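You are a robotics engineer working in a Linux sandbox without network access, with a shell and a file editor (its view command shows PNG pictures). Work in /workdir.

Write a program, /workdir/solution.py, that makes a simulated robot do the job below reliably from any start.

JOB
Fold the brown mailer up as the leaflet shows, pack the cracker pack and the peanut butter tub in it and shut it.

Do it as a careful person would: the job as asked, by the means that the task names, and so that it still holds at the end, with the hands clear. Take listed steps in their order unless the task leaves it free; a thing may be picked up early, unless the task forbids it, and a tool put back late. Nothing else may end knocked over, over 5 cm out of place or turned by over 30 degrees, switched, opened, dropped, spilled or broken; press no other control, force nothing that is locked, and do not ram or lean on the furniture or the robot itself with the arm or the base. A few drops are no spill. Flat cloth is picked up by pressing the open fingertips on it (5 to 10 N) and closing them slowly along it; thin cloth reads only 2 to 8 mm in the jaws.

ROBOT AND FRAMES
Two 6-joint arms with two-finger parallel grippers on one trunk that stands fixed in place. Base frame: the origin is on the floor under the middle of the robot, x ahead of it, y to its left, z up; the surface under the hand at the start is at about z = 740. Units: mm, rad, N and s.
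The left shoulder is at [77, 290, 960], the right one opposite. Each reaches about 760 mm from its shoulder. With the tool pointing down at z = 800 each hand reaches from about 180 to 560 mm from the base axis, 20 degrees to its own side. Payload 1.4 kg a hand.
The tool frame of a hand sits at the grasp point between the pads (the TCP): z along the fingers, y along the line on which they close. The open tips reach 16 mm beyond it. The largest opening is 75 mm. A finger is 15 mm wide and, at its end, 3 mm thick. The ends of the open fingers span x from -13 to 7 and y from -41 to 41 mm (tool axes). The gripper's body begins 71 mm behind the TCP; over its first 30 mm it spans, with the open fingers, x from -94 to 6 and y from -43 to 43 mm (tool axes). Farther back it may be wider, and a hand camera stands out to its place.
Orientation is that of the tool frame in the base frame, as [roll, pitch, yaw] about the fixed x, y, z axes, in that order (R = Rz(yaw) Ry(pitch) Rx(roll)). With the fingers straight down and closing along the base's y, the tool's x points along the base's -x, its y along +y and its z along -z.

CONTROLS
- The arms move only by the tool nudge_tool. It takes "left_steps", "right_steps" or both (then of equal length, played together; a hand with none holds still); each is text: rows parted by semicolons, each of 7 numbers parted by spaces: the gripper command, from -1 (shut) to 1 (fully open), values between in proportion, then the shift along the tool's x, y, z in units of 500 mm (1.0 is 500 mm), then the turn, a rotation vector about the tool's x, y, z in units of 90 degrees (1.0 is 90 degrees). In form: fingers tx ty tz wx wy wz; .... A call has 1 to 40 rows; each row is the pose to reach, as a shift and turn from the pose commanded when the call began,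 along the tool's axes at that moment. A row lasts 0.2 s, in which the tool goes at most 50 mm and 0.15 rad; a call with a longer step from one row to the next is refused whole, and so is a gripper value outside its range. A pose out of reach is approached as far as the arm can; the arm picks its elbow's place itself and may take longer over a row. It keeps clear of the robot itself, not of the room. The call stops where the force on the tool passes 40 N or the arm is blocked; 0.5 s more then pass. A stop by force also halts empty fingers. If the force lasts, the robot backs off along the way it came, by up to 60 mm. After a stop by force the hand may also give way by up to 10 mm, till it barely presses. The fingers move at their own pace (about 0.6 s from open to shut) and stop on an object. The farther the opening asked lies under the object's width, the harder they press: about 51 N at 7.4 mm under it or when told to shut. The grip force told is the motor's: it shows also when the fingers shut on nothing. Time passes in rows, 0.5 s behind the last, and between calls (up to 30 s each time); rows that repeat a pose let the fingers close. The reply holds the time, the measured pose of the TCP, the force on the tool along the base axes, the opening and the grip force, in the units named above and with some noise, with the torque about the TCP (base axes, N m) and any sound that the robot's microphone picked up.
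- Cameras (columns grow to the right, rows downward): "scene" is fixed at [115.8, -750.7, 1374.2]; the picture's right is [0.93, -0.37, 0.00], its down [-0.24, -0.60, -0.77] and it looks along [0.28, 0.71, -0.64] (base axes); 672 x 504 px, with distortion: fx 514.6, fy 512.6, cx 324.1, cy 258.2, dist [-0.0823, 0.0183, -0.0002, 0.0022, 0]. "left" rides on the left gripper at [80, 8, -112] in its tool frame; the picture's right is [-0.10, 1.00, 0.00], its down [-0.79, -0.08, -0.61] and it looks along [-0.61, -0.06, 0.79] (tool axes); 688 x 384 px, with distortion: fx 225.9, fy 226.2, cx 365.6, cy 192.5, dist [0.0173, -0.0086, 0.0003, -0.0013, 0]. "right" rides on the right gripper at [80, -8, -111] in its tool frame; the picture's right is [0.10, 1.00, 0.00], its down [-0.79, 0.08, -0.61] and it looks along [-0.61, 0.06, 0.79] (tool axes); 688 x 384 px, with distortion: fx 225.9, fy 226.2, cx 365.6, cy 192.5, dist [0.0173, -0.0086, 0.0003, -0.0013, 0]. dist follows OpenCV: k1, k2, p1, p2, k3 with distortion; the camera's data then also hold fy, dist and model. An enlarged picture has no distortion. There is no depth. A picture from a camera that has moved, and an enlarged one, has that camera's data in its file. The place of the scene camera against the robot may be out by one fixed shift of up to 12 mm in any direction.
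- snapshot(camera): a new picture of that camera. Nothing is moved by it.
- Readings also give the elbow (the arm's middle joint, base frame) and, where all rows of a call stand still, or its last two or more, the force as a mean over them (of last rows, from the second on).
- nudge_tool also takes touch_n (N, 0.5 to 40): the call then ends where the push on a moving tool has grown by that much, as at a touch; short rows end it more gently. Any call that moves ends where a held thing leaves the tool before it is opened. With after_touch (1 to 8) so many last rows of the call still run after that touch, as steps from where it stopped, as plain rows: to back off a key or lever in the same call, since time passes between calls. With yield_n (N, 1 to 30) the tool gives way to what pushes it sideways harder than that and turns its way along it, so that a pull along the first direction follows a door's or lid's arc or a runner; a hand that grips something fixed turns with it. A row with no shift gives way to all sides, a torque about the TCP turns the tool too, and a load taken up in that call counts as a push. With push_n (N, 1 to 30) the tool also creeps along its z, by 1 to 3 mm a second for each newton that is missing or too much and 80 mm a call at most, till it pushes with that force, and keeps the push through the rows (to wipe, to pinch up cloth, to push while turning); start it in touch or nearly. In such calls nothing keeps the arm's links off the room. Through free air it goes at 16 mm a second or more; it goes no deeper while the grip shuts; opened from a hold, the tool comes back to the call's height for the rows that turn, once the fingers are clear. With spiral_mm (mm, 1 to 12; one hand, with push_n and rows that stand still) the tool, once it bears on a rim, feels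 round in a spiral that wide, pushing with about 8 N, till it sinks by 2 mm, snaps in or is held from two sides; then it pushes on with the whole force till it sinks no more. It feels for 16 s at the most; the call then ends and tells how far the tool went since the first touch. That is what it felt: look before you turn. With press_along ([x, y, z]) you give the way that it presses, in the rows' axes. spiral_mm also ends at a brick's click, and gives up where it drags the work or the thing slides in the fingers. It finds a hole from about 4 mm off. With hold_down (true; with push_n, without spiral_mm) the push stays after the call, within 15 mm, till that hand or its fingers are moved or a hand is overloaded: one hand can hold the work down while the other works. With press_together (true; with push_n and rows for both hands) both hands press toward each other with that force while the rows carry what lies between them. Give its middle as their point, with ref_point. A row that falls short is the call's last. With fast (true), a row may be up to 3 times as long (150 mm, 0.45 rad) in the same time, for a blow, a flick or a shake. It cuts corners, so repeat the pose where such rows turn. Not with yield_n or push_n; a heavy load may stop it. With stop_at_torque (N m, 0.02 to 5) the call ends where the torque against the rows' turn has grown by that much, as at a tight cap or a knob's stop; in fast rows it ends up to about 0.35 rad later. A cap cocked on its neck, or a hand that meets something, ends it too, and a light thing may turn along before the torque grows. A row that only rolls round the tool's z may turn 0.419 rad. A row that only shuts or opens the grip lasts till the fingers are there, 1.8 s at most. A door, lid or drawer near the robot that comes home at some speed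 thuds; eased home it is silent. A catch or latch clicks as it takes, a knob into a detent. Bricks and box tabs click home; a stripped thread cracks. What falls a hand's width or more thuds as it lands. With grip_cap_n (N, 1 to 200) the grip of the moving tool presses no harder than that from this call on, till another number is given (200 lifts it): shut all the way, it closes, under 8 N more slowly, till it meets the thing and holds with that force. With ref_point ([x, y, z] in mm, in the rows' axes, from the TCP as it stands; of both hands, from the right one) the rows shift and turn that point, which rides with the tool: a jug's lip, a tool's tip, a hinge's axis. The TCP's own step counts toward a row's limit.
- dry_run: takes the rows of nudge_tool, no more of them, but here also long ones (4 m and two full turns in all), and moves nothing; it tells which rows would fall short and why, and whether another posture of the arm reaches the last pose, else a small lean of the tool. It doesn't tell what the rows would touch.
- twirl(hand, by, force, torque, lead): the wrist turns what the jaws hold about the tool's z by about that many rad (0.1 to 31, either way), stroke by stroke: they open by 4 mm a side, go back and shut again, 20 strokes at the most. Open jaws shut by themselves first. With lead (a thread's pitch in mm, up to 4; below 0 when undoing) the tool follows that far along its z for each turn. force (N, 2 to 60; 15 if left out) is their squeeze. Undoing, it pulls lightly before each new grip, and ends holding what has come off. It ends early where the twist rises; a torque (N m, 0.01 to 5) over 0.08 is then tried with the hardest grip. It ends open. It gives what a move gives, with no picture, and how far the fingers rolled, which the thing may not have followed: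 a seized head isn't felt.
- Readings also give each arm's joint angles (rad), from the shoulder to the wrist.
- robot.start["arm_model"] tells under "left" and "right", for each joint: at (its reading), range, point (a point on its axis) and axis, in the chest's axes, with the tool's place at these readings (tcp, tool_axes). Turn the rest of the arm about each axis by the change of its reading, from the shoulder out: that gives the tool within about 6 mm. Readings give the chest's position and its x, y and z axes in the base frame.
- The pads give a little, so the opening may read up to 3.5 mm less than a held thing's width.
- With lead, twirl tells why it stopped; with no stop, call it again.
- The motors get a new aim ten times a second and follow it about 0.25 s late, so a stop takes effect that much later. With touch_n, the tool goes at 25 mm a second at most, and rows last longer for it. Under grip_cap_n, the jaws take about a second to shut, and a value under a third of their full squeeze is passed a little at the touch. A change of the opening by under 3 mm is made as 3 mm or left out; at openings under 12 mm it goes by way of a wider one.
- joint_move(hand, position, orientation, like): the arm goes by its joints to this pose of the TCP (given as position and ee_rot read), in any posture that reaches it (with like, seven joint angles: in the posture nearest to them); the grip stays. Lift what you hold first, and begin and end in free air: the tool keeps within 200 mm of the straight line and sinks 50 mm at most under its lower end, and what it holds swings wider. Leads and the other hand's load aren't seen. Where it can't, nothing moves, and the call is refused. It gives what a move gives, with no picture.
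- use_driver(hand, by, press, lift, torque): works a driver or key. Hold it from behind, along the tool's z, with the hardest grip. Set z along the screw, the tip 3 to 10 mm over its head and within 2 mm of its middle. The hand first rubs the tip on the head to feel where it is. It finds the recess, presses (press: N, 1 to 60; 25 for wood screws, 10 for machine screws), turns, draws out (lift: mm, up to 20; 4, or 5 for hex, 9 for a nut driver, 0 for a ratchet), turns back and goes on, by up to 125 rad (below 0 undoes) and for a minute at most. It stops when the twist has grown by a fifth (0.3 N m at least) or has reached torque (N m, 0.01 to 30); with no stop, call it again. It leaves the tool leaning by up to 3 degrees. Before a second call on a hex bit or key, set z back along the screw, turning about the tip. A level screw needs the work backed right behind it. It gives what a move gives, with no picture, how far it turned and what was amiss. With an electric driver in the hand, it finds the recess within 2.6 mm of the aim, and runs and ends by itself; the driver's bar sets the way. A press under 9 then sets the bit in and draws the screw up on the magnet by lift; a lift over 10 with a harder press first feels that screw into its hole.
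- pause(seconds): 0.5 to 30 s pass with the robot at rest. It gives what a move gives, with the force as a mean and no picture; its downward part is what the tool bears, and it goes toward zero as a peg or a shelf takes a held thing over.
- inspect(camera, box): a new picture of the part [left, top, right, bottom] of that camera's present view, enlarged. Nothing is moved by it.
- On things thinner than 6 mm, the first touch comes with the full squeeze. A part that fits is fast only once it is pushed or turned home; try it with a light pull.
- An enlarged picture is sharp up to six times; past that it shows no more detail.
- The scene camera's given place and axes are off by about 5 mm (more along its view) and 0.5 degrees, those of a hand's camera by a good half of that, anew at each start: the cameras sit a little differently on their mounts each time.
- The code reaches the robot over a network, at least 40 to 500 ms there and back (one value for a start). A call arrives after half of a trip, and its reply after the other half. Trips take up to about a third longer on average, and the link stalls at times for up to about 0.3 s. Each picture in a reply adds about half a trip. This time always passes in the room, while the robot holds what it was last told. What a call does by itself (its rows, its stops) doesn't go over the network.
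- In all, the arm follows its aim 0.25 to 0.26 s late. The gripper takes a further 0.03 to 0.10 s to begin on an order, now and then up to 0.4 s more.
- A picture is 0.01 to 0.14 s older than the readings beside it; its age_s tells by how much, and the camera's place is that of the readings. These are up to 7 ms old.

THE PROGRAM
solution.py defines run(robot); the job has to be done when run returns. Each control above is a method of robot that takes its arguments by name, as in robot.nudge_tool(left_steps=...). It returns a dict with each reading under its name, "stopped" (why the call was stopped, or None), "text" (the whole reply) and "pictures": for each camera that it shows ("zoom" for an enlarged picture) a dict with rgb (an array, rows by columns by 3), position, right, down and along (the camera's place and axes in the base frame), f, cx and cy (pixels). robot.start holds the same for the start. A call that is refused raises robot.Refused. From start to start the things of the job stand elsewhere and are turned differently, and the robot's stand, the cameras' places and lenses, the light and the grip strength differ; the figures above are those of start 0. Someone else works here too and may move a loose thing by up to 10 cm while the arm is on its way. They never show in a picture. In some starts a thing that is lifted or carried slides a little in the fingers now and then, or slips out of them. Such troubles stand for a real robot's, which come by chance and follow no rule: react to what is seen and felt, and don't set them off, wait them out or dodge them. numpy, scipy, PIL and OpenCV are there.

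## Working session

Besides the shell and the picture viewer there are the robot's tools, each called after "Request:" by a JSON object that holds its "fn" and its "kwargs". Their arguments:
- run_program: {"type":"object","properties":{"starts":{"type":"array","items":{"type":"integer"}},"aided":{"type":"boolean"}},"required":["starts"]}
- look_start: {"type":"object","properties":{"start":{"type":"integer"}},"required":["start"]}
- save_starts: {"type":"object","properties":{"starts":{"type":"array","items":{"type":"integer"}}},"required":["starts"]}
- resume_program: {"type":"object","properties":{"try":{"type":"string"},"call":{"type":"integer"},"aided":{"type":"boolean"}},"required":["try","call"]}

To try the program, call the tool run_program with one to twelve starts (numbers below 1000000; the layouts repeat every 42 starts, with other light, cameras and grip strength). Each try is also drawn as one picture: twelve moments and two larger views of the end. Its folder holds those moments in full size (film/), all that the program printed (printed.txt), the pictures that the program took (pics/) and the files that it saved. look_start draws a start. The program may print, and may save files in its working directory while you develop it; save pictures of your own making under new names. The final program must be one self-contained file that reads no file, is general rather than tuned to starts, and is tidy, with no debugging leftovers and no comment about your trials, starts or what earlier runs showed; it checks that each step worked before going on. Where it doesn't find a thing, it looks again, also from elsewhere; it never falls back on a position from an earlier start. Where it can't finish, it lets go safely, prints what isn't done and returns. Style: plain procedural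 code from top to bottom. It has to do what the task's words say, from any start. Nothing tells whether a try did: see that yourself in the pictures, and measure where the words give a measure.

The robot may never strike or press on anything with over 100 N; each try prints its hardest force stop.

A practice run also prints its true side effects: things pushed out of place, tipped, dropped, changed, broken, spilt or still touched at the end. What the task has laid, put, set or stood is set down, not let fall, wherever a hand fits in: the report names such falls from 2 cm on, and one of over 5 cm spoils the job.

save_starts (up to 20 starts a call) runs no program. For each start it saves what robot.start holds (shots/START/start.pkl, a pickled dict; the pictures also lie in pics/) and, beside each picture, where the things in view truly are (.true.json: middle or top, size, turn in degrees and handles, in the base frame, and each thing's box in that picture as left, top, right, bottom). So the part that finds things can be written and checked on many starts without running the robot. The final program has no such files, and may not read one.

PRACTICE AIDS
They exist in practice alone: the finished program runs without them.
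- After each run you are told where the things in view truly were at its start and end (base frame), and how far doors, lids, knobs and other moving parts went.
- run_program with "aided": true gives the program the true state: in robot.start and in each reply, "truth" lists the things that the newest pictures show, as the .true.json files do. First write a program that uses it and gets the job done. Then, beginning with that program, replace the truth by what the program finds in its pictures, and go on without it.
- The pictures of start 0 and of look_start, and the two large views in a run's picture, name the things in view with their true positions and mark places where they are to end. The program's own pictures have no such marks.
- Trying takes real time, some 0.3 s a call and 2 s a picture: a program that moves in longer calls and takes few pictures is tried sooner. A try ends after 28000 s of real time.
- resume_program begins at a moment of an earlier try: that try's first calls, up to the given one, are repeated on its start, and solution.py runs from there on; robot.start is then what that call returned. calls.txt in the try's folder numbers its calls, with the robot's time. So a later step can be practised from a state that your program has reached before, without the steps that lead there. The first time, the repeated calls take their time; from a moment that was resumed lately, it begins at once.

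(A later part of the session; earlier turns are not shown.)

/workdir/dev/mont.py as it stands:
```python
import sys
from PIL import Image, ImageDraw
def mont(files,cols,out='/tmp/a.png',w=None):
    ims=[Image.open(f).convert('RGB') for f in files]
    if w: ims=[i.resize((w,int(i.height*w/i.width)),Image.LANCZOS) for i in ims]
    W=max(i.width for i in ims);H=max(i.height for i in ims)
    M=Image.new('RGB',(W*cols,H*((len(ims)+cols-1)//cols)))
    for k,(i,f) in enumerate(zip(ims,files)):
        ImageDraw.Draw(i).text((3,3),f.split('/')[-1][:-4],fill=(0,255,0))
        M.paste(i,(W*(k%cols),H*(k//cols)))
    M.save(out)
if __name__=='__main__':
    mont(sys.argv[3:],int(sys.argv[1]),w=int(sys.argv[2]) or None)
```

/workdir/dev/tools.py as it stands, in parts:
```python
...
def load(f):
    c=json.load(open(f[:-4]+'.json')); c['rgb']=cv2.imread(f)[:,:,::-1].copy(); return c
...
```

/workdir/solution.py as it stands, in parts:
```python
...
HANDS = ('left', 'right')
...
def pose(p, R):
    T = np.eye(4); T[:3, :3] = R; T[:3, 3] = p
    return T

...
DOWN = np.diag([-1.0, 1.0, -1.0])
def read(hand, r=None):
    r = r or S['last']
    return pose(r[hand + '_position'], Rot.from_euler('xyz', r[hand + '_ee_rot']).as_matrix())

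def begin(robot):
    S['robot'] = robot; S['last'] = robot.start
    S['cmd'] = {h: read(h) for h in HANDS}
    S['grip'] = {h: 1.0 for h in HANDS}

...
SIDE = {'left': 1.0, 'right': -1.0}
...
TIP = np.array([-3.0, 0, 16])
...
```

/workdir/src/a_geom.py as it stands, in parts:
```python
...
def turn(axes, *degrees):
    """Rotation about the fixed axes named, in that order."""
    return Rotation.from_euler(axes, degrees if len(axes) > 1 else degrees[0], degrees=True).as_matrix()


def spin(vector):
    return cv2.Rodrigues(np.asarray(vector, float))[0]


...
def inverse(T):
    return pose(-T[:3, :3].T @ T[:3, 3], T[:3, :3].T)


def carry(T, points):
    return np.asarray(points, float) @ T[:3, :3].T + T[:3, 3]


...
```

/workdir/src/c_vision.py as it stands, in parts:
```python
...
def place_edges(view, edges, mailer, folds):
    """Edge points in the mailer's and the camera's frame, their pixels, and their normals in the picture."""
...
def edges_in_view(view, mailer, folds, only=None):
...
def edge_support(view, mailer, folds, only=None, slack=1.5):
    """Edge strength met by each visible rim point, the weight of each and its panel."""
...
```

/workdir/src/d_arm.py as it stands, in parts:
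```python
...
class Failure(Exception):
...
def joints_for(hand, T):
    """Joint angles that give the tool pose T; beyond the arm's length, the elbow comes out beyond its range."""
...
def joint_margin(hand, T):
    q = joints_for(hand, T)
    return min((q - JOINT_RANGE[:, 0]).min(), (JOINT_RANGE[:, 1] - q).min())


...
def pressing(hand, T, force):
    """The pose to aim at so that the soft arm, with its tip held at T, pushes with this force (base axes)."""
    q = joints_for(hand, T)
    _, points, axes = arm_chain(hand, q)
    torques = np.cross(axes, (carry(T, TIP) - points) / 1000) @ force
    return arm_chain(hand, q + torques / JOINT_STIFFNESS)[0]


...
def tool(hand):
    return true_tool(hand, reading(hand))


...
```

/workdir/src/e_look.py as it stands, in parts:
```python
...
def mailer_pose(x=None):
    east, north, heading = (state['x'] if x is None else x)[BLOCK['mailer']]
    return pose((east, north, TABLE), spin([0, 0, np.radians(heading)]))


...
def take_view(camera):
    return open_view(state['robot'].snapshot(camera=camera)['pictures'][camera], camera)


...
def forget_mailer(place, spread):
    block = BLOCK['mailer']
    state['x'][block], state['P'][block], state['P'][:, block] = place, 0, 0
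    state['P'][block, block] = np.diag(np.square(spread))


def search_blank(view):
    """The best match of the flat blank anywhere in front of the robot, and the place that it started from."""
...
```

View /tmp/a.png

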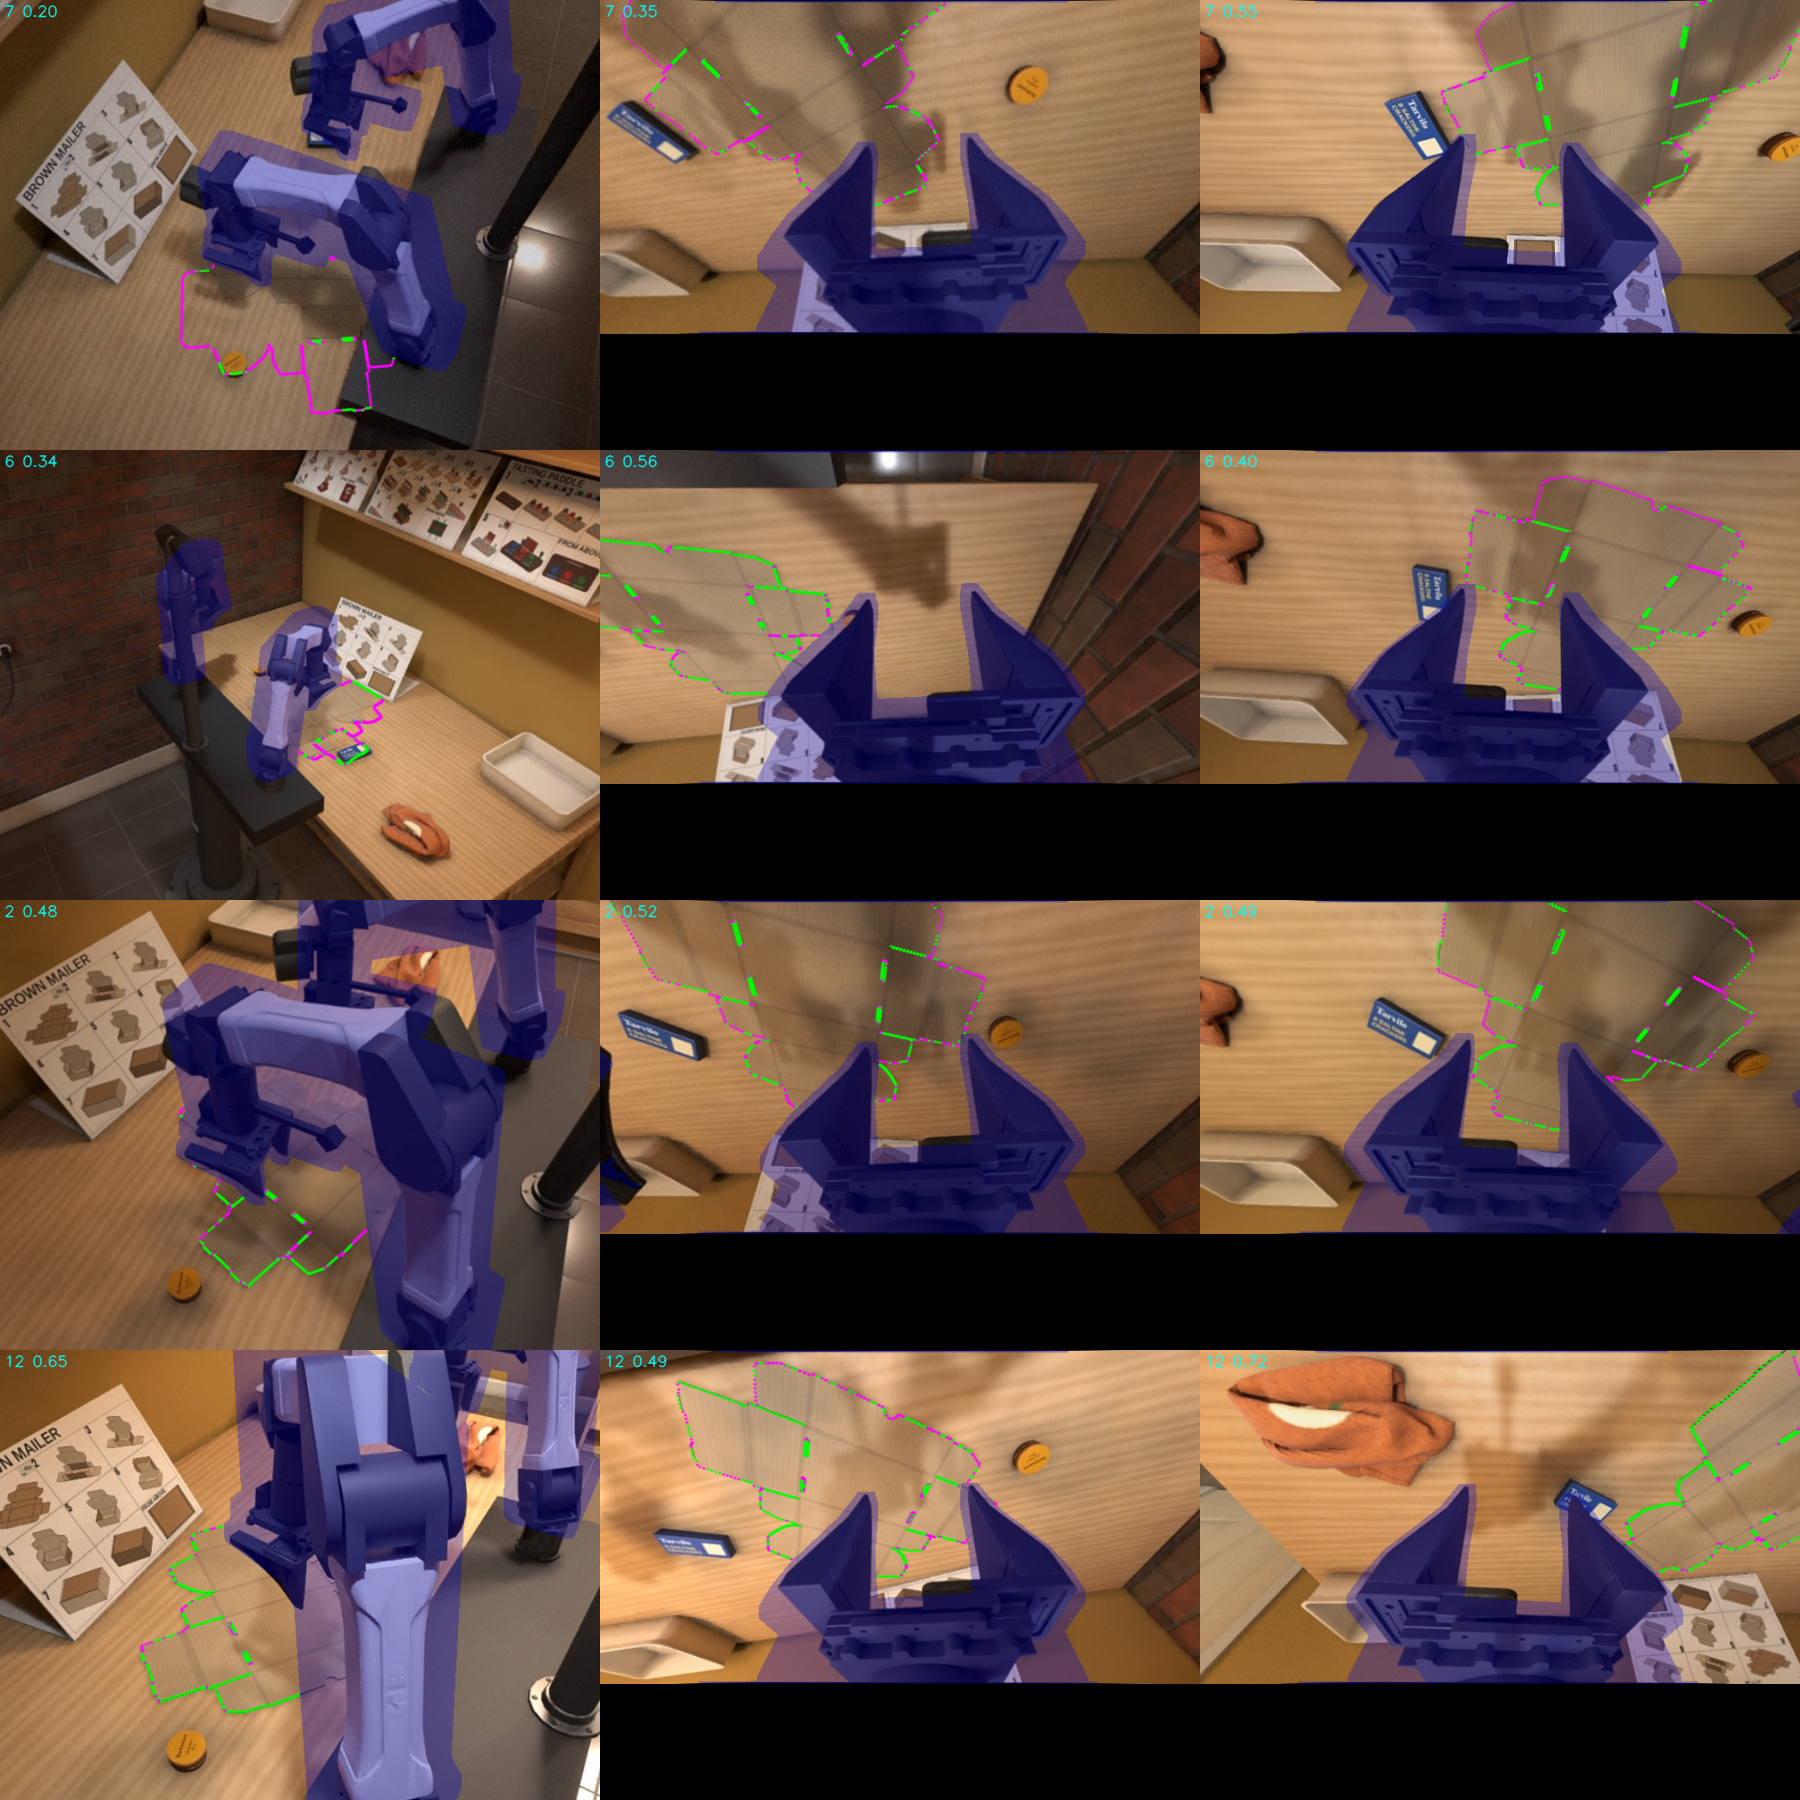

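```bash
cd /workdir; cat > src/f_hands.py <<'E'

# ---------------------------------------------------------------- hand poses and plain moves

def other(hand):
    return HANDS[1 - HANDS.index(hand)]


def spot(hand, u, w, z, yaw=0.0, out=0.0, lean=0.0, frame=None):
    """The pose with the fingertips at u, w (towards the hand's own side) and z of the mailer.

    In degrees: yaw turns the fingers' heel inwards, out tips the hand to its own side, lean tips it to the robot.
    """
    s = SIDE[hand]
    R = turn('zyx', -s * yaw, -lean, -s * out) @ DOWN
    return (mailer_pose() if frame is None else frame) @ pose(np.array([u, s * w, z]) - R @ TIP, R)


def tip_place(hand):
    """The fingertips' u, w and z."""
    return carry(inverse(mailer_pose()) @ tool(hand), TIP) * (1, SIDE[hand], 1)


def raised(T, height):
    return pose((0, 0, height)) @ T


def within_reach(hand, T):
    """T, tipped about the fingertips towards the shoulder as far as the arm needs."""
    tip = carry(T, TIP)
    axis = np.cross(tip - (60, 300 * SIDE[hand], 0), (0, 0, 1))
    for degrees in range(0, 50, 3):
        tipped = pose(tip, spin(np.radians(degrees) * axis / np.linalg.norm(axis))) @ pose(-tip) @ T
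        if joint_margin(hand, tipped) > 0.12:
            break
    return tipped


def parked(hand):
    return spot(hand, 300, 330, 150, yaw=30, frame=pose((0, 0, TABLE)))


def press_down(goals, newtons):
    """Lands the fingertips gently on their places and leaves them pressing there."""
    move({hand: raised(T, 18) for hand, T in goals.items()})
    move({hand: [T, pressing(hand, T, (0, 0, -newtons))] for hand, T in goals.items()}, step=6)


def lift_off(goals, height=25):
    move({hand: [T, raised(T, height)] for hand, T in goals.items()}, step=12)
E
cat > src/g_survey.py <<'E'

# ---------------------------------------------------------------- finding and placing the blank

def look(camera, doubts=None):
    match = match_view(take_view(camera), doubts)
    good = match['support'] > 0.33 and match['surprise'] < 40
    if good:
        absorb(match)
    return good


def find_blank():
    table = pose((0, 0, TABLE))
    for x, y, yaw in ((330, 130, 35), (300, 200, 60), (380, 110, 15)):
        move({hand: spot(hand, x, y, 170, yaw, frame=table) for hand in HANDS}, grip=0)
        views = [take_view(camera) for camera in HANDS]
        match, place = max((search_blank(view) for view in views), key=lambda pair: pair[0]['score'])
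        forget_mailer(place, (18, 18, 5))
        absorb(match)
        checks = [match_view(view) for view in views]
        if min(check['support'] for check in checks) > 0.3:
            for view in views:
                absorb(match_view(view))
            return
        state['x'][:60], state['P'] = np.r_[ARM_MEAN, ARM_MEAN], np.diag(np.r_[ARM_SPREAD, ARM_SPREAD, np.ones(9)] ** 2)
    raise Failure('the mailer was not found')


def survey(poses):
    """Looks at the flat blank from several poses, which also tells how far off the arms' readings are."""
    for u, w, z, yaw, out, lean in poses:
        frame = pose(mailer_pose()[:3, 3])
        move({hand: within_reach(hand, spot(hand, u, w, z, yaw, out, lean, frame)) for hand in HANDS})
        for hand in HANDS:
            look(hand)


def slide_mailer(goal, holds, newtons=4.0):
    """Drags the mailer under both hands' fingertips to goal (x, y, turn)."""
    start = state['x'][BLOCK['mailer']].copy()
    frames = [pose((x, y, TABLE), turn('z', heading)) for x, y, heading in np.linspace(start, goal, 6)]
    paths = {}
    for hand in HANDS:
        u, w, yaw, out = holds
        places = [carry(frame, (u, SIDE[hand] * w, CARD)) for frame in frames]
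        paths[hand] = [within_reach(hand, spot(hand, 0, 0, 0, yaw, out, frame=pose(place))) for place in places]
    move({hand: raised(path[0], 60) for hand, path in paths.items()})
    press_down({hand: path[0] for hand, path in paths.items()}, newtons)
    pulls = {hand: carry(path[-1], TIP) - carry(path[-2], TIP) for hand, path in paths.items()}
    move({hand: [pressing(hand, T, newtons * (0.6 * pulls[hand] / (np.linalg.norm(pulls[hand]) + 0.5) - (0, 0, 1)))
                 for T in path[1:]] for hand, path in paths.items()}, step=12)
    tips = [carry(tool(hand), TIP) for hand in HANDS]
    lift_off({hand: tool(hand) for hand in HANDS}, 60)
    across = tips[0] - tips[1]
    heading = np.arctan2(-across[0], across[1])
    centre = np.mean(tips, 0)[:2] - holds[0] * np.array([np.cos(heading), np.sin(heading)])
    forget_mailer((*centre, np.degrees(heading)), (7, 7, 2.5))
E
cat > dev/hooks.py <<'E'

# ================================================================ development only
import pickle, os, time, sys
np.set_printoptions(precision=1, suppress=True, linewidth=220)
DEV = {'calls': 0, 'truth': {}, 'n': 0, 'minmargin': 9, 'force': 0}
SHORT = {'front wall': 'front', 'back wall': 'back', 'lid': 'lid', 'tuck flap': 'flap'}
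for _h in HANDS:
    SHORT.update({_h + ' front ear': _h + ' front ear', _h + ' back ear': _h + ' back ear', _h + ' outer wall': _h + ' outer',
                  _h + ' wall top': _h + ' top', _h + ' inner wall': _h + ' inner', _h + ' lid wing': _h + ' wing'})
ABBR = {n: (n[0].upper() if n != 'flap' else 'T') if ' ' not in n else ''.join(w[0] for w in n.split()) for n in NAMES[1:]}

def note_truth(r):
    t = r.get('truth')
    if isinstance(t, dict): t = t['things']
    DEV['fresh'] = {}
    for x in t or []:
        n = x['name'].replace('brown mailer ', '')
        DEV['truth'][SHORT.get(n, n)] = DEV['fresh'][SHORT.get(n, n)] = x

class Proxy:
    def __init__(self, robot):
        self.robot = robot; self.start = robot.start; self.Refused = robot.Refused; note_truth(robot.start)
    def __getattr__(self, name):
        def call(**kw):
            r = getattr(self.robot, name)(**kw); DEV['calls'] += 1
            note_truth(r)
            if r.get('stopped'): print('  STOP call', DEV['calls'], r['stopped'][:150])
            if 'out of reach' in r['text']: print('  REACH call', DEV['calls'], [l[:200] for l in r['text'].split('\n') if 'reach' in l])
            for l in r['text'].split('\n'):
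                if any(w in l.lower() for w in ('click', 'thud', 'sound', 'heard')): print('  SOUND call', DEV['calls'], l[:150])
            return r
        return call

def true_folds():
    return {n: DEV['truth'][n]['now'] for n in NAMES[1:] if n in DEV['truth']}

def true_place():
    m = DEV['truth'].get('brown mailer')
    return np.array([m['centre'][0], m['centre'][1], (m['yaw'] + 270) % 360 - 180]) if m else np.full(3, np.nan)

def angles():
    return ' '.join('%s%s%.0f' % (ABBR[n], '=' if n in DEV['fresh'] else '~', a) for n, a in true_folds().items() if abs(a) >= 1.5)

def show(tag='', *hands):
    m = DEV['truth'].get('brown mailer', {})
    print(tag, 'c%d' % DEV['calls'], 'box', true_place(), ('tilt %s' % m['tilt']) if m.get('tilt') else '', angles(), *[(h[0] + str(tip_place(h))) for h in hands])

def use_truth():
    forget_mailer(true_place(), (.5, .5, .3)); state['folds'] = true_folds()

def mark(name):
    keep = {k: v for k, v in state.items() if k != 'robot'}
    keep['reply'] = {k: v for k, v in keep['reply'].items() if k != 'pictures'}
    pickle.dump((keep, DEV), open('mark_%s.pkl' % name, 'wb'))
    print('MARK', name, 'call', DEV['calls'], 't=%.0f' % state['reply']['time'])

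def restore(robot, run, name):
    keep, dev = pickle.load(open('/workdir/runs/%s/mark_%s.pkl' % (run, name), 'rb'))
    DEV.update(dev); state.update(keep); state['robot'] = Proxy(robot)

def peek(tag=''):
    if 'scene' not in DEV:
        c = state['robot'].snapshot(camera='scene')['pictures']['scene']; DEV['scene'] = {k: v for k, v in c.items() if k != 'rgb'}
    c = DEV['scene']
    p = carry(mailer_pose(), (20, 0, 70)) - c['position']; z = p @ c['along']
    x, y, w = c['cx'] + c['f'] * (p @ c['right']) / z, c['cy'] + c['f'] * (p @ c['down']) / z, c['f'] * 270 / z
    state['robot'].inspect(camera='scene', box=[int(max(0, x - w)), int(max(0, y - .75 * w)), int(min(672, x + w)), int(min(504, y + .75 * w))])
    show('PEEK ' + tag)

def overlay(view, T, folds):
    im = view['rgb'].copy(); hid = view['hidden'] > .5; im[hid] = im[hid] * .7 + np.array([0, 0, 60])
    e = edges_in_view(view, T, folds)
    if len(e[0]):
        for p, q in zip(place_edges(view, e, T, folds)[2], edge_support(view, T, folds)[0]):
            cv2.circle(im, (int(p[0] * 16), int(p[1] * 16)), 12, (0, 255, 0) if q > .4 else (255, 0, 255), -1, cv2.LINE_AA, 4)
    return im

_open_view, _absorb, _match_view, _reading_for, _move = open_view, absorb, match_view, reading_for, move
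def open_view(picture, camera):
    view = _open_view(picture, camera); view['call'] = DEV['calls']
    keep = {k: v for k, v in state.items() if k != 'robot'}
    keep['reply'] = {k: v for k, v in keep['reply'].items() if k != 'pictures'}
    pickle.dump((keep, camera, DEV['truth'], list(DEV['fresh'])), open('view_%03d.pkl' % DEV['calls'], 'wb'))
    return view

def match_view(view, *a, **k):
    m = _match_view(view, *a, **k); m['view'] = view
    return m

def report(m, tag):
    v = m['view']; tf = true_folds()
    cv2.imwrite('fit_%03d.jpg' % v['call'], overlay(v, m['pose'], m['folds'])[:, :, ::-1])
    if DEV.get('quiet') and tag == 'ok': return
    print('  look %d %s %s sup %.2f surp %.0f est-true' % (v['call'], v['camera'], tag, m['support'], m['surprise']), state['x'][66:] - true_place(),
          ' '.join('%s=%.0f(%.0f)' % (ABBR[n], m['folds'][n], tf.get(n, np.nan)) for n in m['doubts']))

def absorb(m):
    _absorb(m); report(m, 'ok')

def reading_for(hand, T):
    DEV['minmargin'] = min(DEV['minmargin'], joint_margin(hand, T))
    if DEV['minmargin'] == joint_margin(hand, T): DEV['worst'] = (hand, joints_for(hand, T))
    return _reading_for(hand, T)

def move(*a, **k):
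    DEV['minmargin'] = 9
    r = _move(*a, **k)
    if DEV['minmargin'] < .03: print('  LIMIT call', DEV['calls'], DEV['worst'][0], np.round(DEV['worst'][1], 2).tolist(), 'in', sys._getframe(1).f_code.co_name, sys._getframe(1).f_lineno)
    return r

E
cat > dev/build.sh <<'E'
#!/bin/bash
cd /workdir; cat src/*.py dev/hooks.py dev/${1:-e1}.py > solution.py; python3 -c "import ast;ast.parse(open('solution.py').read())"
E
chmod +x dev/build.sh
cat > dev/e1.py <<'E'
def run(robot):
    begin(Proxy(robot))
    find_blank()
    survey([(20,130,110,80,15,0)])
    for k in range(2):
        slide_mailer((330,-40,0) if robot.start['left_position'][0]>0 else 0,(0,140,30,0)); show('slid'); print(state['x'][66:])
        survey([(-30,130,70,0,40,0),(20,110,140,40,0,20)] if k==0 else [(20,150,60,70,10,-10)])
    mark('flat')
    H=spot('left',-50,92,3,0,45)
    move({'left':raised(H,50),'right':spot('right',115,190,60,0,12)})
    press_down({'left':H},10); show('held','left')
    A=lambda u,w,z,out=12,yaw=0: spot('right',u,w,z,yaw,out)
    move({'right':A(105,185,15)})
    move({'right':[A(105,182,-3),A(105,152,-2),A(105,150,22)]},step=6); show('scoop','right')
    move({'right':[A(105,140,14,35),A(108,122,6,52)]},step=8); show('under','right')
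    move({'right':[A(112,100,5,55),A(112,88,9,55)]},step=6); show('under2','right'); peek()
    def arc(a,r=48,w=88,out=55):
        a=np.radians(a); return A(66.5+r*np.cos(a)+7*np.sin(a),w,1.5+r*np.sin(a)-4*np.cos(a),out)
    for a,b in ((20,45),(45,70),(70,95),(95,125)):
        move({'right':[arc(c) for c in np.linspace(a,b,3)]},step=8); show('arc %d'%b,'right')
    peek()
    mark('b125')
    move({'left':[H,spot('left',-50,110,15,0,45),spot('left',-50,230,60,0,45)]},step=15); show('free','right')
    for a,b in ((135,150),(160,175),(180,190)):
        move({'right':[arc(c) for c in np.linspace(a,b,3)]},step=8); show('arc %d'%b,'right')
    peek()
    move({'right':[arc(c) for c in (160,130,100,70)]+[A(100,220,60,55)]},step=15); show('released','right')
    peek()
    mark('back')
E
dev/build.sh
```

```text
(no output)
```

Request:
{"fn": "run_program", "kwargs": {"starts": [16], "aided": true}}

```text
start 16: the program ran to its end; ended at 70 s after 46 calls; force stops 0; side effects: none; picture: runs/014_start16/film.png
truly, at the start (base frame, mm): brown mailer middle [317.0, -63.0, 741.0], turned -121.0 degrees; cracker pack middle [428.0, -468.0, 749.0], turned 176.0 degrees; brown mailer inside top [321.0, -65.0, 743.0], turned -121.0 degrees; peanut butter tub middle [460.0, 274.0, 752.0], turned -111.0 degrees; brown mailer left front ear middle [302.0, 104.0, 741.0], turned to -0.0 degrees (shut 90.0, open 0.0); brown mailer left outer wall middle [392.0, 60.0, 741.0], turned to 0.0 degrees (shut 90.0, open 0.0); brown mailer left wall top middle [411.0, 92.0, 741.0], turned to 0.0 degrees (shut 90.0, open 0.0); brown mailer left inner wall middle [431.0, 124.0, 741.0], turned to 0.0 degrees (shut 90.0, open 0.0); brown mailer front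 wall middle [231.0, -10.0, 741.0], turned to 0.0 degrees (shut 90.0, open 0.0); brown mailer right outer wall middle [243.0, -185.0, 741.0], turned to 0.0 degrees (shut 90.0, open 0.0); brown mailer right back ear middle [333.0, -230.0, 741.0], turned to 0.0 degrees (shut 90.0, open 0.0); brown mailer left back ear middle [473.0, 1.0, 741.0], turned to 0.0 degrees (shut 90.0, open 0.0); brown mailer right wall top middle [223.0, -217.0, 741.0], turned to 0.0 degrees (shut 90.0, open 0.0); brown mailer right inner wall middle [204.0, -249.0, 741.0], turned to 0.0 degrees (shut 90.0, open 0.0); brown mailer right front ear middle [162.0, -126.0, 741.0], turned to -0.0 degrees (shut 90.0, open 0.0); brown mailer back wall middle [404.0, -115.0, 741.0], turned to -0.0 degrees (shut 90.0, open 0.0)
truly, at the end (base frame, mm): brown mailer middle [334.0, -41.0, 741.0], turned -96.0 degrees; cracker pack middle [428.0, -468.0, 749.0], turned 176.0 degrees; brown mailer inside top [338.0, -41.0, 743.0], turned -96.0 degrees; peanut butter tub middle [460.0, 274.0, 752.0], turned -111.0 degrees; brown mailer left inner wall middle [358.0, 176.0, 742.0], turned to -0.0 degrees (shut 90.0, open 0.0); brown mailer left wall top middle [354.0, 139.0, 742.0], turned to 0.3 degrees (shut 90.0, open 0.0); brown mailer right inner wall middle [311.0, -258.0, 742.0], turned to 0.0 degrees (shut 90.0, open 0.0); brown mailer right back ear middle [419.0, -186.0, 742.0], turned to 0.0 degrees (shut 90.0, open 0.0); brown mailer right wall top middle [315.0, -221.0, 742.0], turned to 0.1 degrees (shut 90.0, open 0.0); brown mailer left outer wall middle [350.0, 101.0, 742.0], turned to 0.0 degrees (shut 90.0, open 0.0); brown mailer left front ear middle [250.0, 104.0, 742.0], turned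 to 0.0 degrees (shut 90.0, open 0.0); brown mailer right outer wall middle [319.0, -183.0, 742.0], turned to 0.0 degrees (shut 90.0, open 0.0); brown mailer right lid wing middle [521.0, -185.0, 742.0], turned to 0.0 degrees (shut 90.0, open 0.0); brown mailer left back ear middle [448.0, 82.0, 742.0], turned to 0.0 degrees (shut 90.0, open 0.0); brown mailer right front ear middle [221.0, -164.0, 742.0], turned to 0.0 degrees (shut 90.0, open 0.0); brown mailer back wall middle [435.0, -52.0, 742.0], turned to 0.0 degrees (shut 90.0, open 0.0)
truly, parts that move: brown mailer left front ear turns from 90 (shut) to 0 (open) degrees: -0 at the start, -0 to -0 on the way, 0 at the end; brown mailer left outer wall turns from 90 (shut) to 0 (open) degrees: 0 at the start, 0 to 0 on the way, 0 at the end; brown mailer left wall top turns from 90 (shut) to 0 (open) degrees: 0 at the start, 0 to 0.3 on the way, 0.3 at the end; brown mailer left inner wall turns from 90 (shut) to 0 (open) degrees: 0 at the start, 0 to 0 on the way, -0 at the end; brown mailer front wall turns from 90 (shut) to 0 (open) degrees: 0 at the start, 0 to 0 on the way, 0 at the end; brown mailer right outer wall turns from 90 (shut) to 0 (open) degrees: 0 at the start, 0 to 0 on the way, 0 at the end; brown mailer right back ear turns from 90 (shut) to 0 (open) degrees: 0 at the start, 0 to 1 on the way, 0 at the end; brown mailer left back ear turns from 90 (shut) to 0 (open) degrees: 0 at the start, 0 to 0 on the way, 0 at the end
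  look 2 left ok sup 0.43 surp 1 est-true [-1.9 -2.9  1.7] 
  look 2 left ok sup 0.43 surp 0 est-true [-2.  -2.7  1.8] 
  look 3 right ok sup 0.40 surp 0 est-true [ 0.1 -0.9  2.2] 
  look 5 left ok sup 0.56 surp 10 est-true [-3.2  1.9  0.9] 
  look 6 right ok sup 0.62 surp 1 est-true [-3.8  0.8  0.8] 
slid c11 box [330. -44. -13.]  
[331.5 -39.6   0.2]
  look 13 left ok sup 0.67 surp 23 est-true [-1.1  1.6  2. ] 
  look 14 right ok sup 0.63 surp 9 est-true [-6.3  3.5  0.8] 
  look 16 left ok sup 0.52 surp 3 est-true [-4.5  2.6  0.7] 
  look 17 right ok sup 0.51 surp 1 est-true [-4.8  2.5  0.7] 
slid c22 box [332. -42.  -7.]  
[328.4 -39.1  -0.2]
  look 24 left ok sup 0.64 surp 6 est-true [-2.9  4.9  1.1] 
  look 25 right ok sup 0.66 surp 6 est-true [-4.3  4.   0.8] 
MARK flat call 25 t=35
held c28 box [332. -42.  -7.]   l[-50.   92.9   2.4]
scoop c30 box [334. -41.  -6.]   r[104.1 154.2  18.4]
under c31 box [334. -41.  -6.]   r[107.3 121.6   7.1]
under2 c32 box [334. -41.  -6.]   r[112.7  90.4   7.8]
PEEK  c34 box [334. -41.  -6.]  
arc 45 c35 box [334. -41.  -6.]   r[106.7  89.9  30.4]
arc 70 c36 box [334. -41.  -6.]   r[89.6 90.  42.8]
arc 95 c37 box [334. -41.  -6.]   r[69.2 89.6 47.7]
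arc 125 c38 box [334. -41.  -6.]   r[44.8 89.  41.5]
PEEK  c39 box [334. -41.  -6.]  
MARK b125 call 39 t=58
free c40 box [334. -41.  -6.]   r[44.4 88.7 41.3]
arc 150 c41 box [334. -41.  -6.]   r[30.9 88.  31.3]
arc 175 c42 box [334. -41.  -6.]   r[21.  87.6 12.1]
arc 190 c43 box [334. -41.  -6.]   r[20.1 86.   6.2]
PEEK  c44 box [334. -41.  -6.]  
released c45 box [334. -41.  -6.]   r[101.  219.8  61.1]
PEEK  c46 box [334. -41.  -6.]  
MARK back call 46 t=70
```

```bash
cd /workdir; ls runs/014_start16/pics | grep png; python3 dev/mont.py 2 640 runs/014_start16/pics/034_zoom.png runs/014_start16/pics/039_zoom.png runs/014_start16/fit_013.jpg runs/014_start16/fit_025.jpg
```

```text
000_left.png
000_right.png
000_scene.png
002_left.png
003_right.png
006_left.png
007_right.png
016_left.png
017_right.png
019_left.png
020_right.png
029_left.png
030_right.png
041_scene.png
042_zoom.png
048_zoom.png
054_zoom.png
057_zoom.pngTraceback (most recent call last):
  File "/workdir/dev/mont.py", line 13, in <module>
    mont(sys.argv[3:],int(sys.argv[1]),w=int(sys.argv[2]) or None)
    ~~~~^^^^^^^^^^^^^^^^^^^^^^^^^^^^^^^^^^^^^^^^^^^^^^^^^^^^^^^^^^
  File "/workdir/dev/mont.py", line 4, in mont
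    ims=[Image.open(f).convert('RGB') for f in files]
         ~~~~~~~~~~^^^
    fp = builtins.open(filename, "rb")
FileNotFoundError: [Errno 2] No such file or directory: 'runs/014_start16/pics/034_zoom.png'
```

View /tmp/a.png

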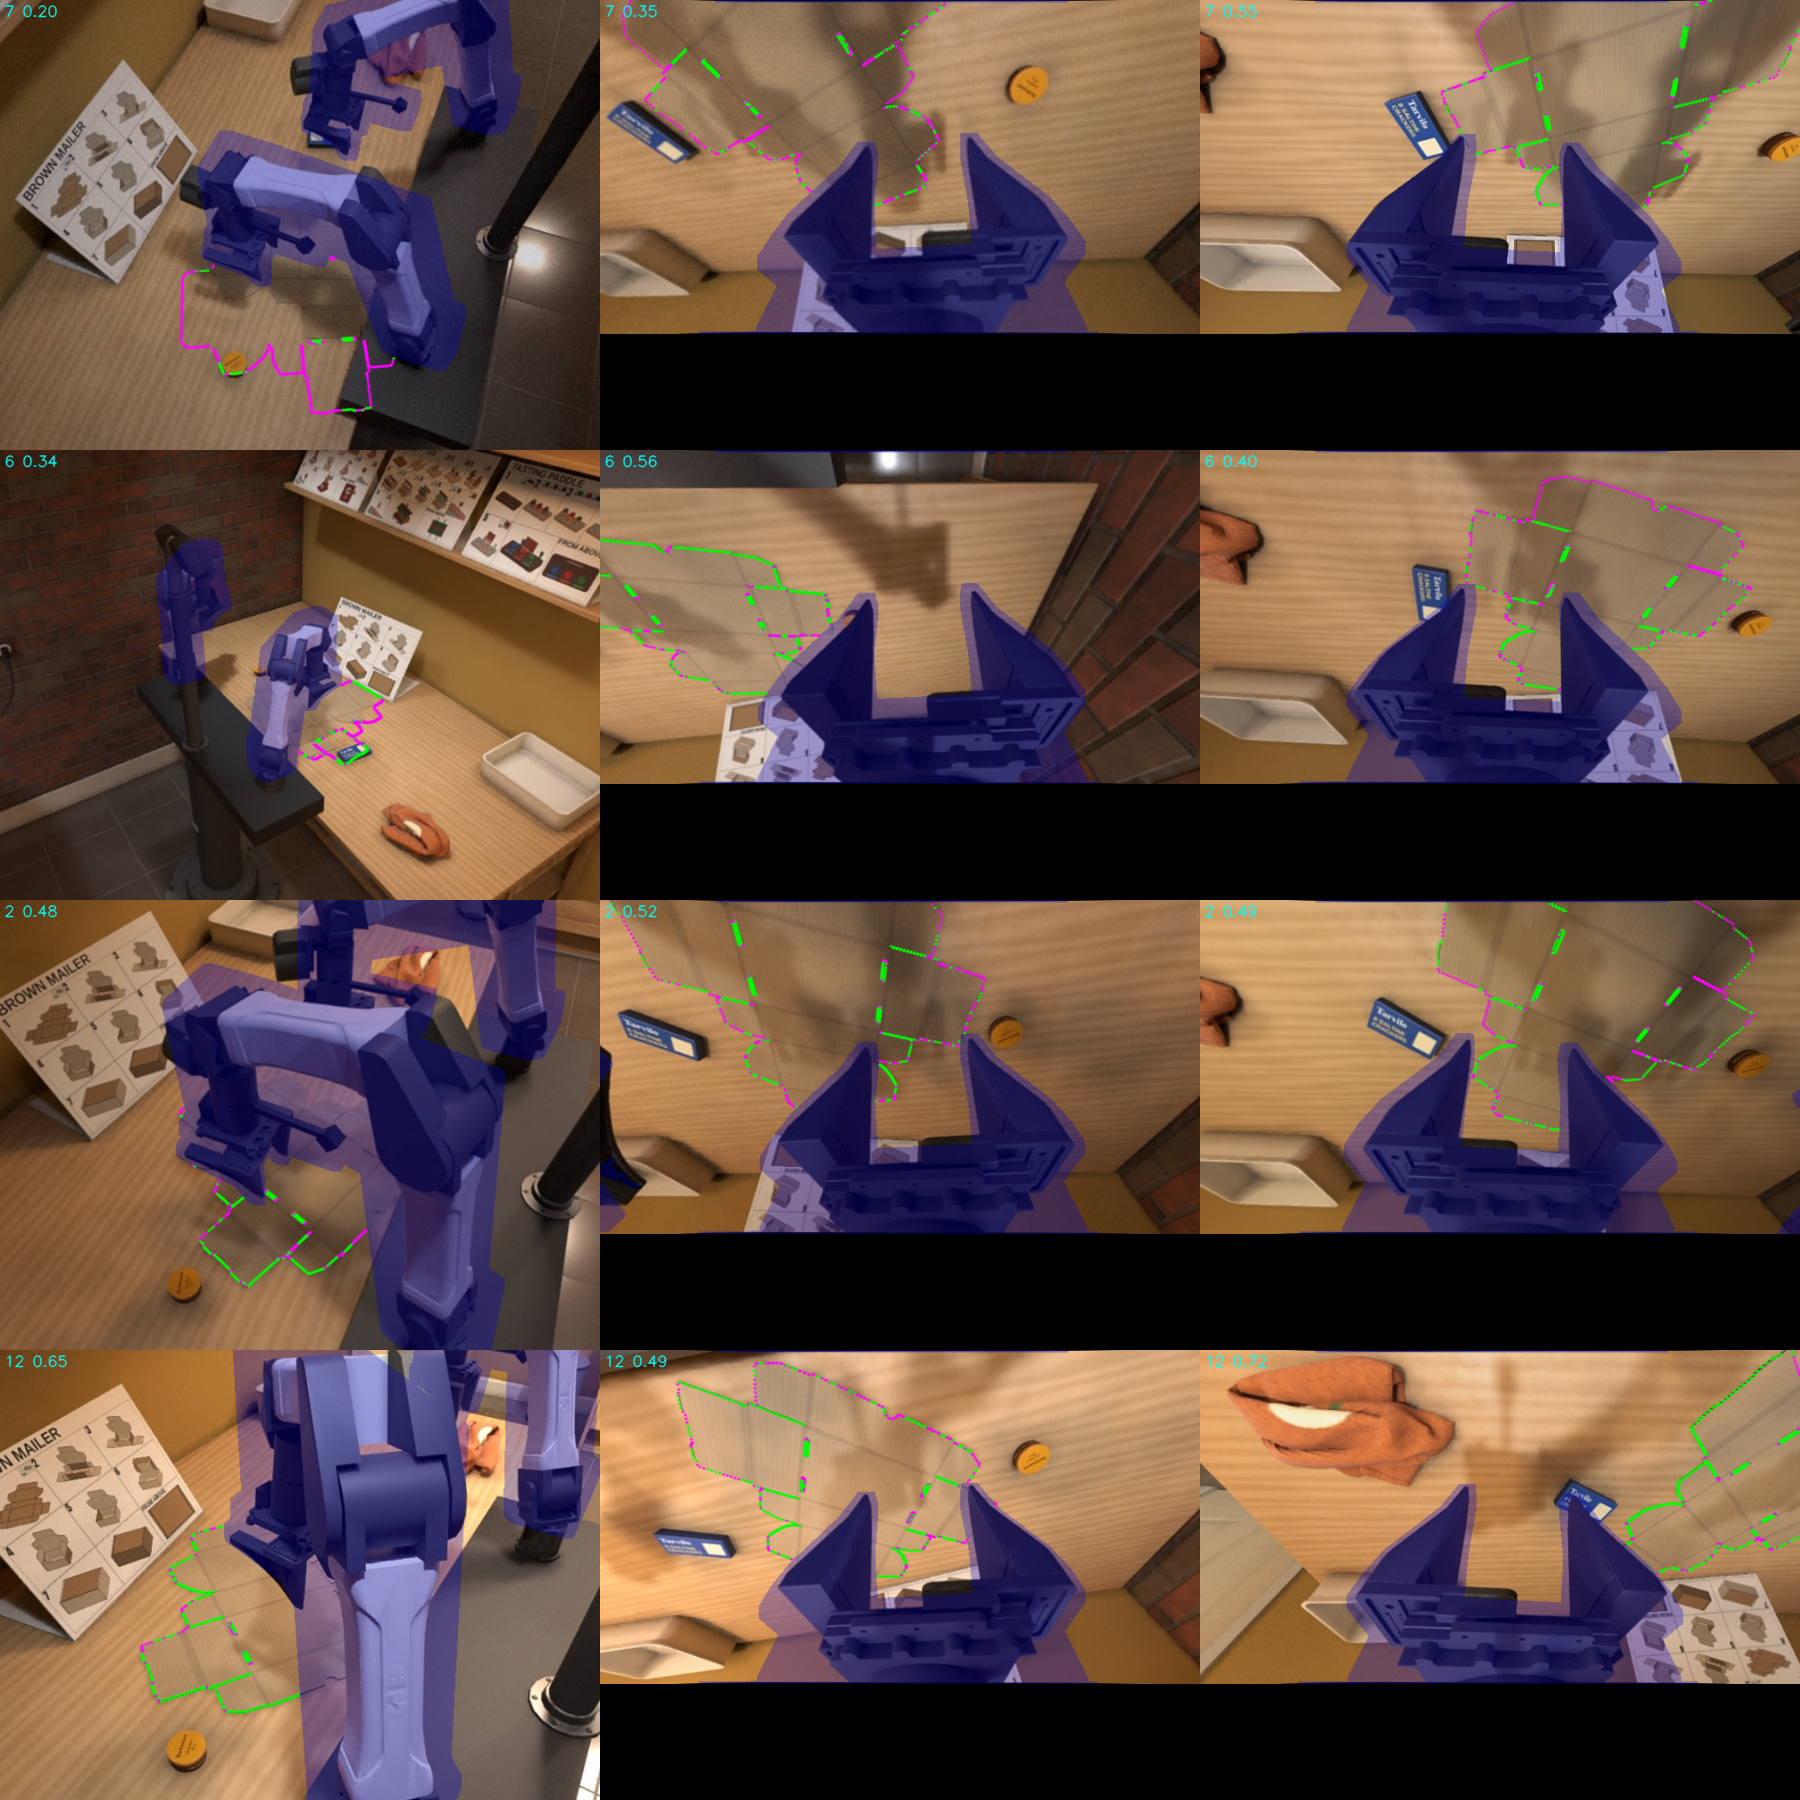

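```bash
cd /workdir; head -20 runs/014_start16/calls.txt | tr '\n' ';'; tail -3 runs/014_start16/calls.txt; rm /tmp/a.png; python3 dev/mont.py 2 600 runs/014_start16/pics/042_zoom.png runs/014_start16/fit_025.jpg; ls -l --time-style=full-iso runs/014_start16/solution.py runs/014_start16/film.png
```

```text
1 1.6 s nudge_tool;2 1.6 s snapshot;3 1.7 s snapshot;4 8.5 s nudge_tool;5 8.5 s snapshot;6 9.1 s snapshot;7 11.6 s nudge_tool;8 12.6 s nudge_tool;9 14.2 s nudge_tool;10 16.9 s nudge_tool;11 19.1 s nudge_tool;12 21.1 s nudge_tool;13 21.2 s snapshot;14 21.8 s snapshot;15 24.7 s nudge_tool;16 24.8 s snapshot;17 24.9 s snapshot;18 26.4 s nudge_tool;19 27.4 s nudge_tool;20 29.0 s nudge_tool;44 65.5 s inspect
45 69.5 s nudge_tool
46 69.5 s inspect
-rw-r--r-- 1 agent agent 1427960 1970-01-01 00:00:00.000000000 +0000 runs/014_start16/film.png
-rw-r--r-- 1 agent agent   43081 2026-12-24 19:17:54.552273839 +0000 runs/014_start16/solution.py
```

View /tmp/a.png

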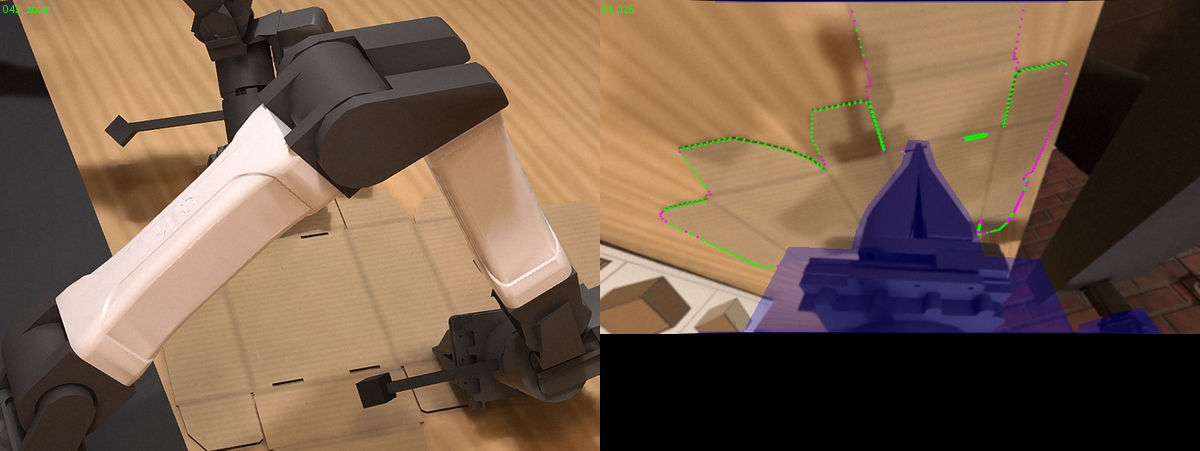

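```bash
cd /workdir; cat > dev/e1.py <<'E'
def run(robot):
    restore(robot,'014_start16','flat')
    H=spot('left',-50,92,3,0,45)
    move({'left':raised(H,50),'right':spot('right',100,190,60,0,12)})
    press_down({'left':H},14)
    h='right'
    def P(w,z,out,inward,down,u=95):
        return pressing(h,spot(h,u,w,z,0,out),mailer_pose()[:3,:3]@(0,-SIDE[h]*inward,-down))
    for out in (0,12,25,40):
      for down,side in ((2,3),(2,6),(4,6)):
        move({h:spot(h,95,180,15,0,out)})
        move({h:[P(180,0,out,0,down)]},step=6); a=tip_place(h)
        move({h:[P(169,0,out,down*.8,down),P(169,0,out,side,down)]},step=5); b=tip_place(h)
        move({h:[P(169,0,out,side,0),P(168,16,out,side,0)]},step=5); c=tip_place(h)
        print(out,down,side,a,b,c,angles(),true_place())
        move({h:[P(169,6,out,0,0),spot(h,95,185,15,0,out)]},step=10)
E
dev/build.sh
```

```text
(no output)
```

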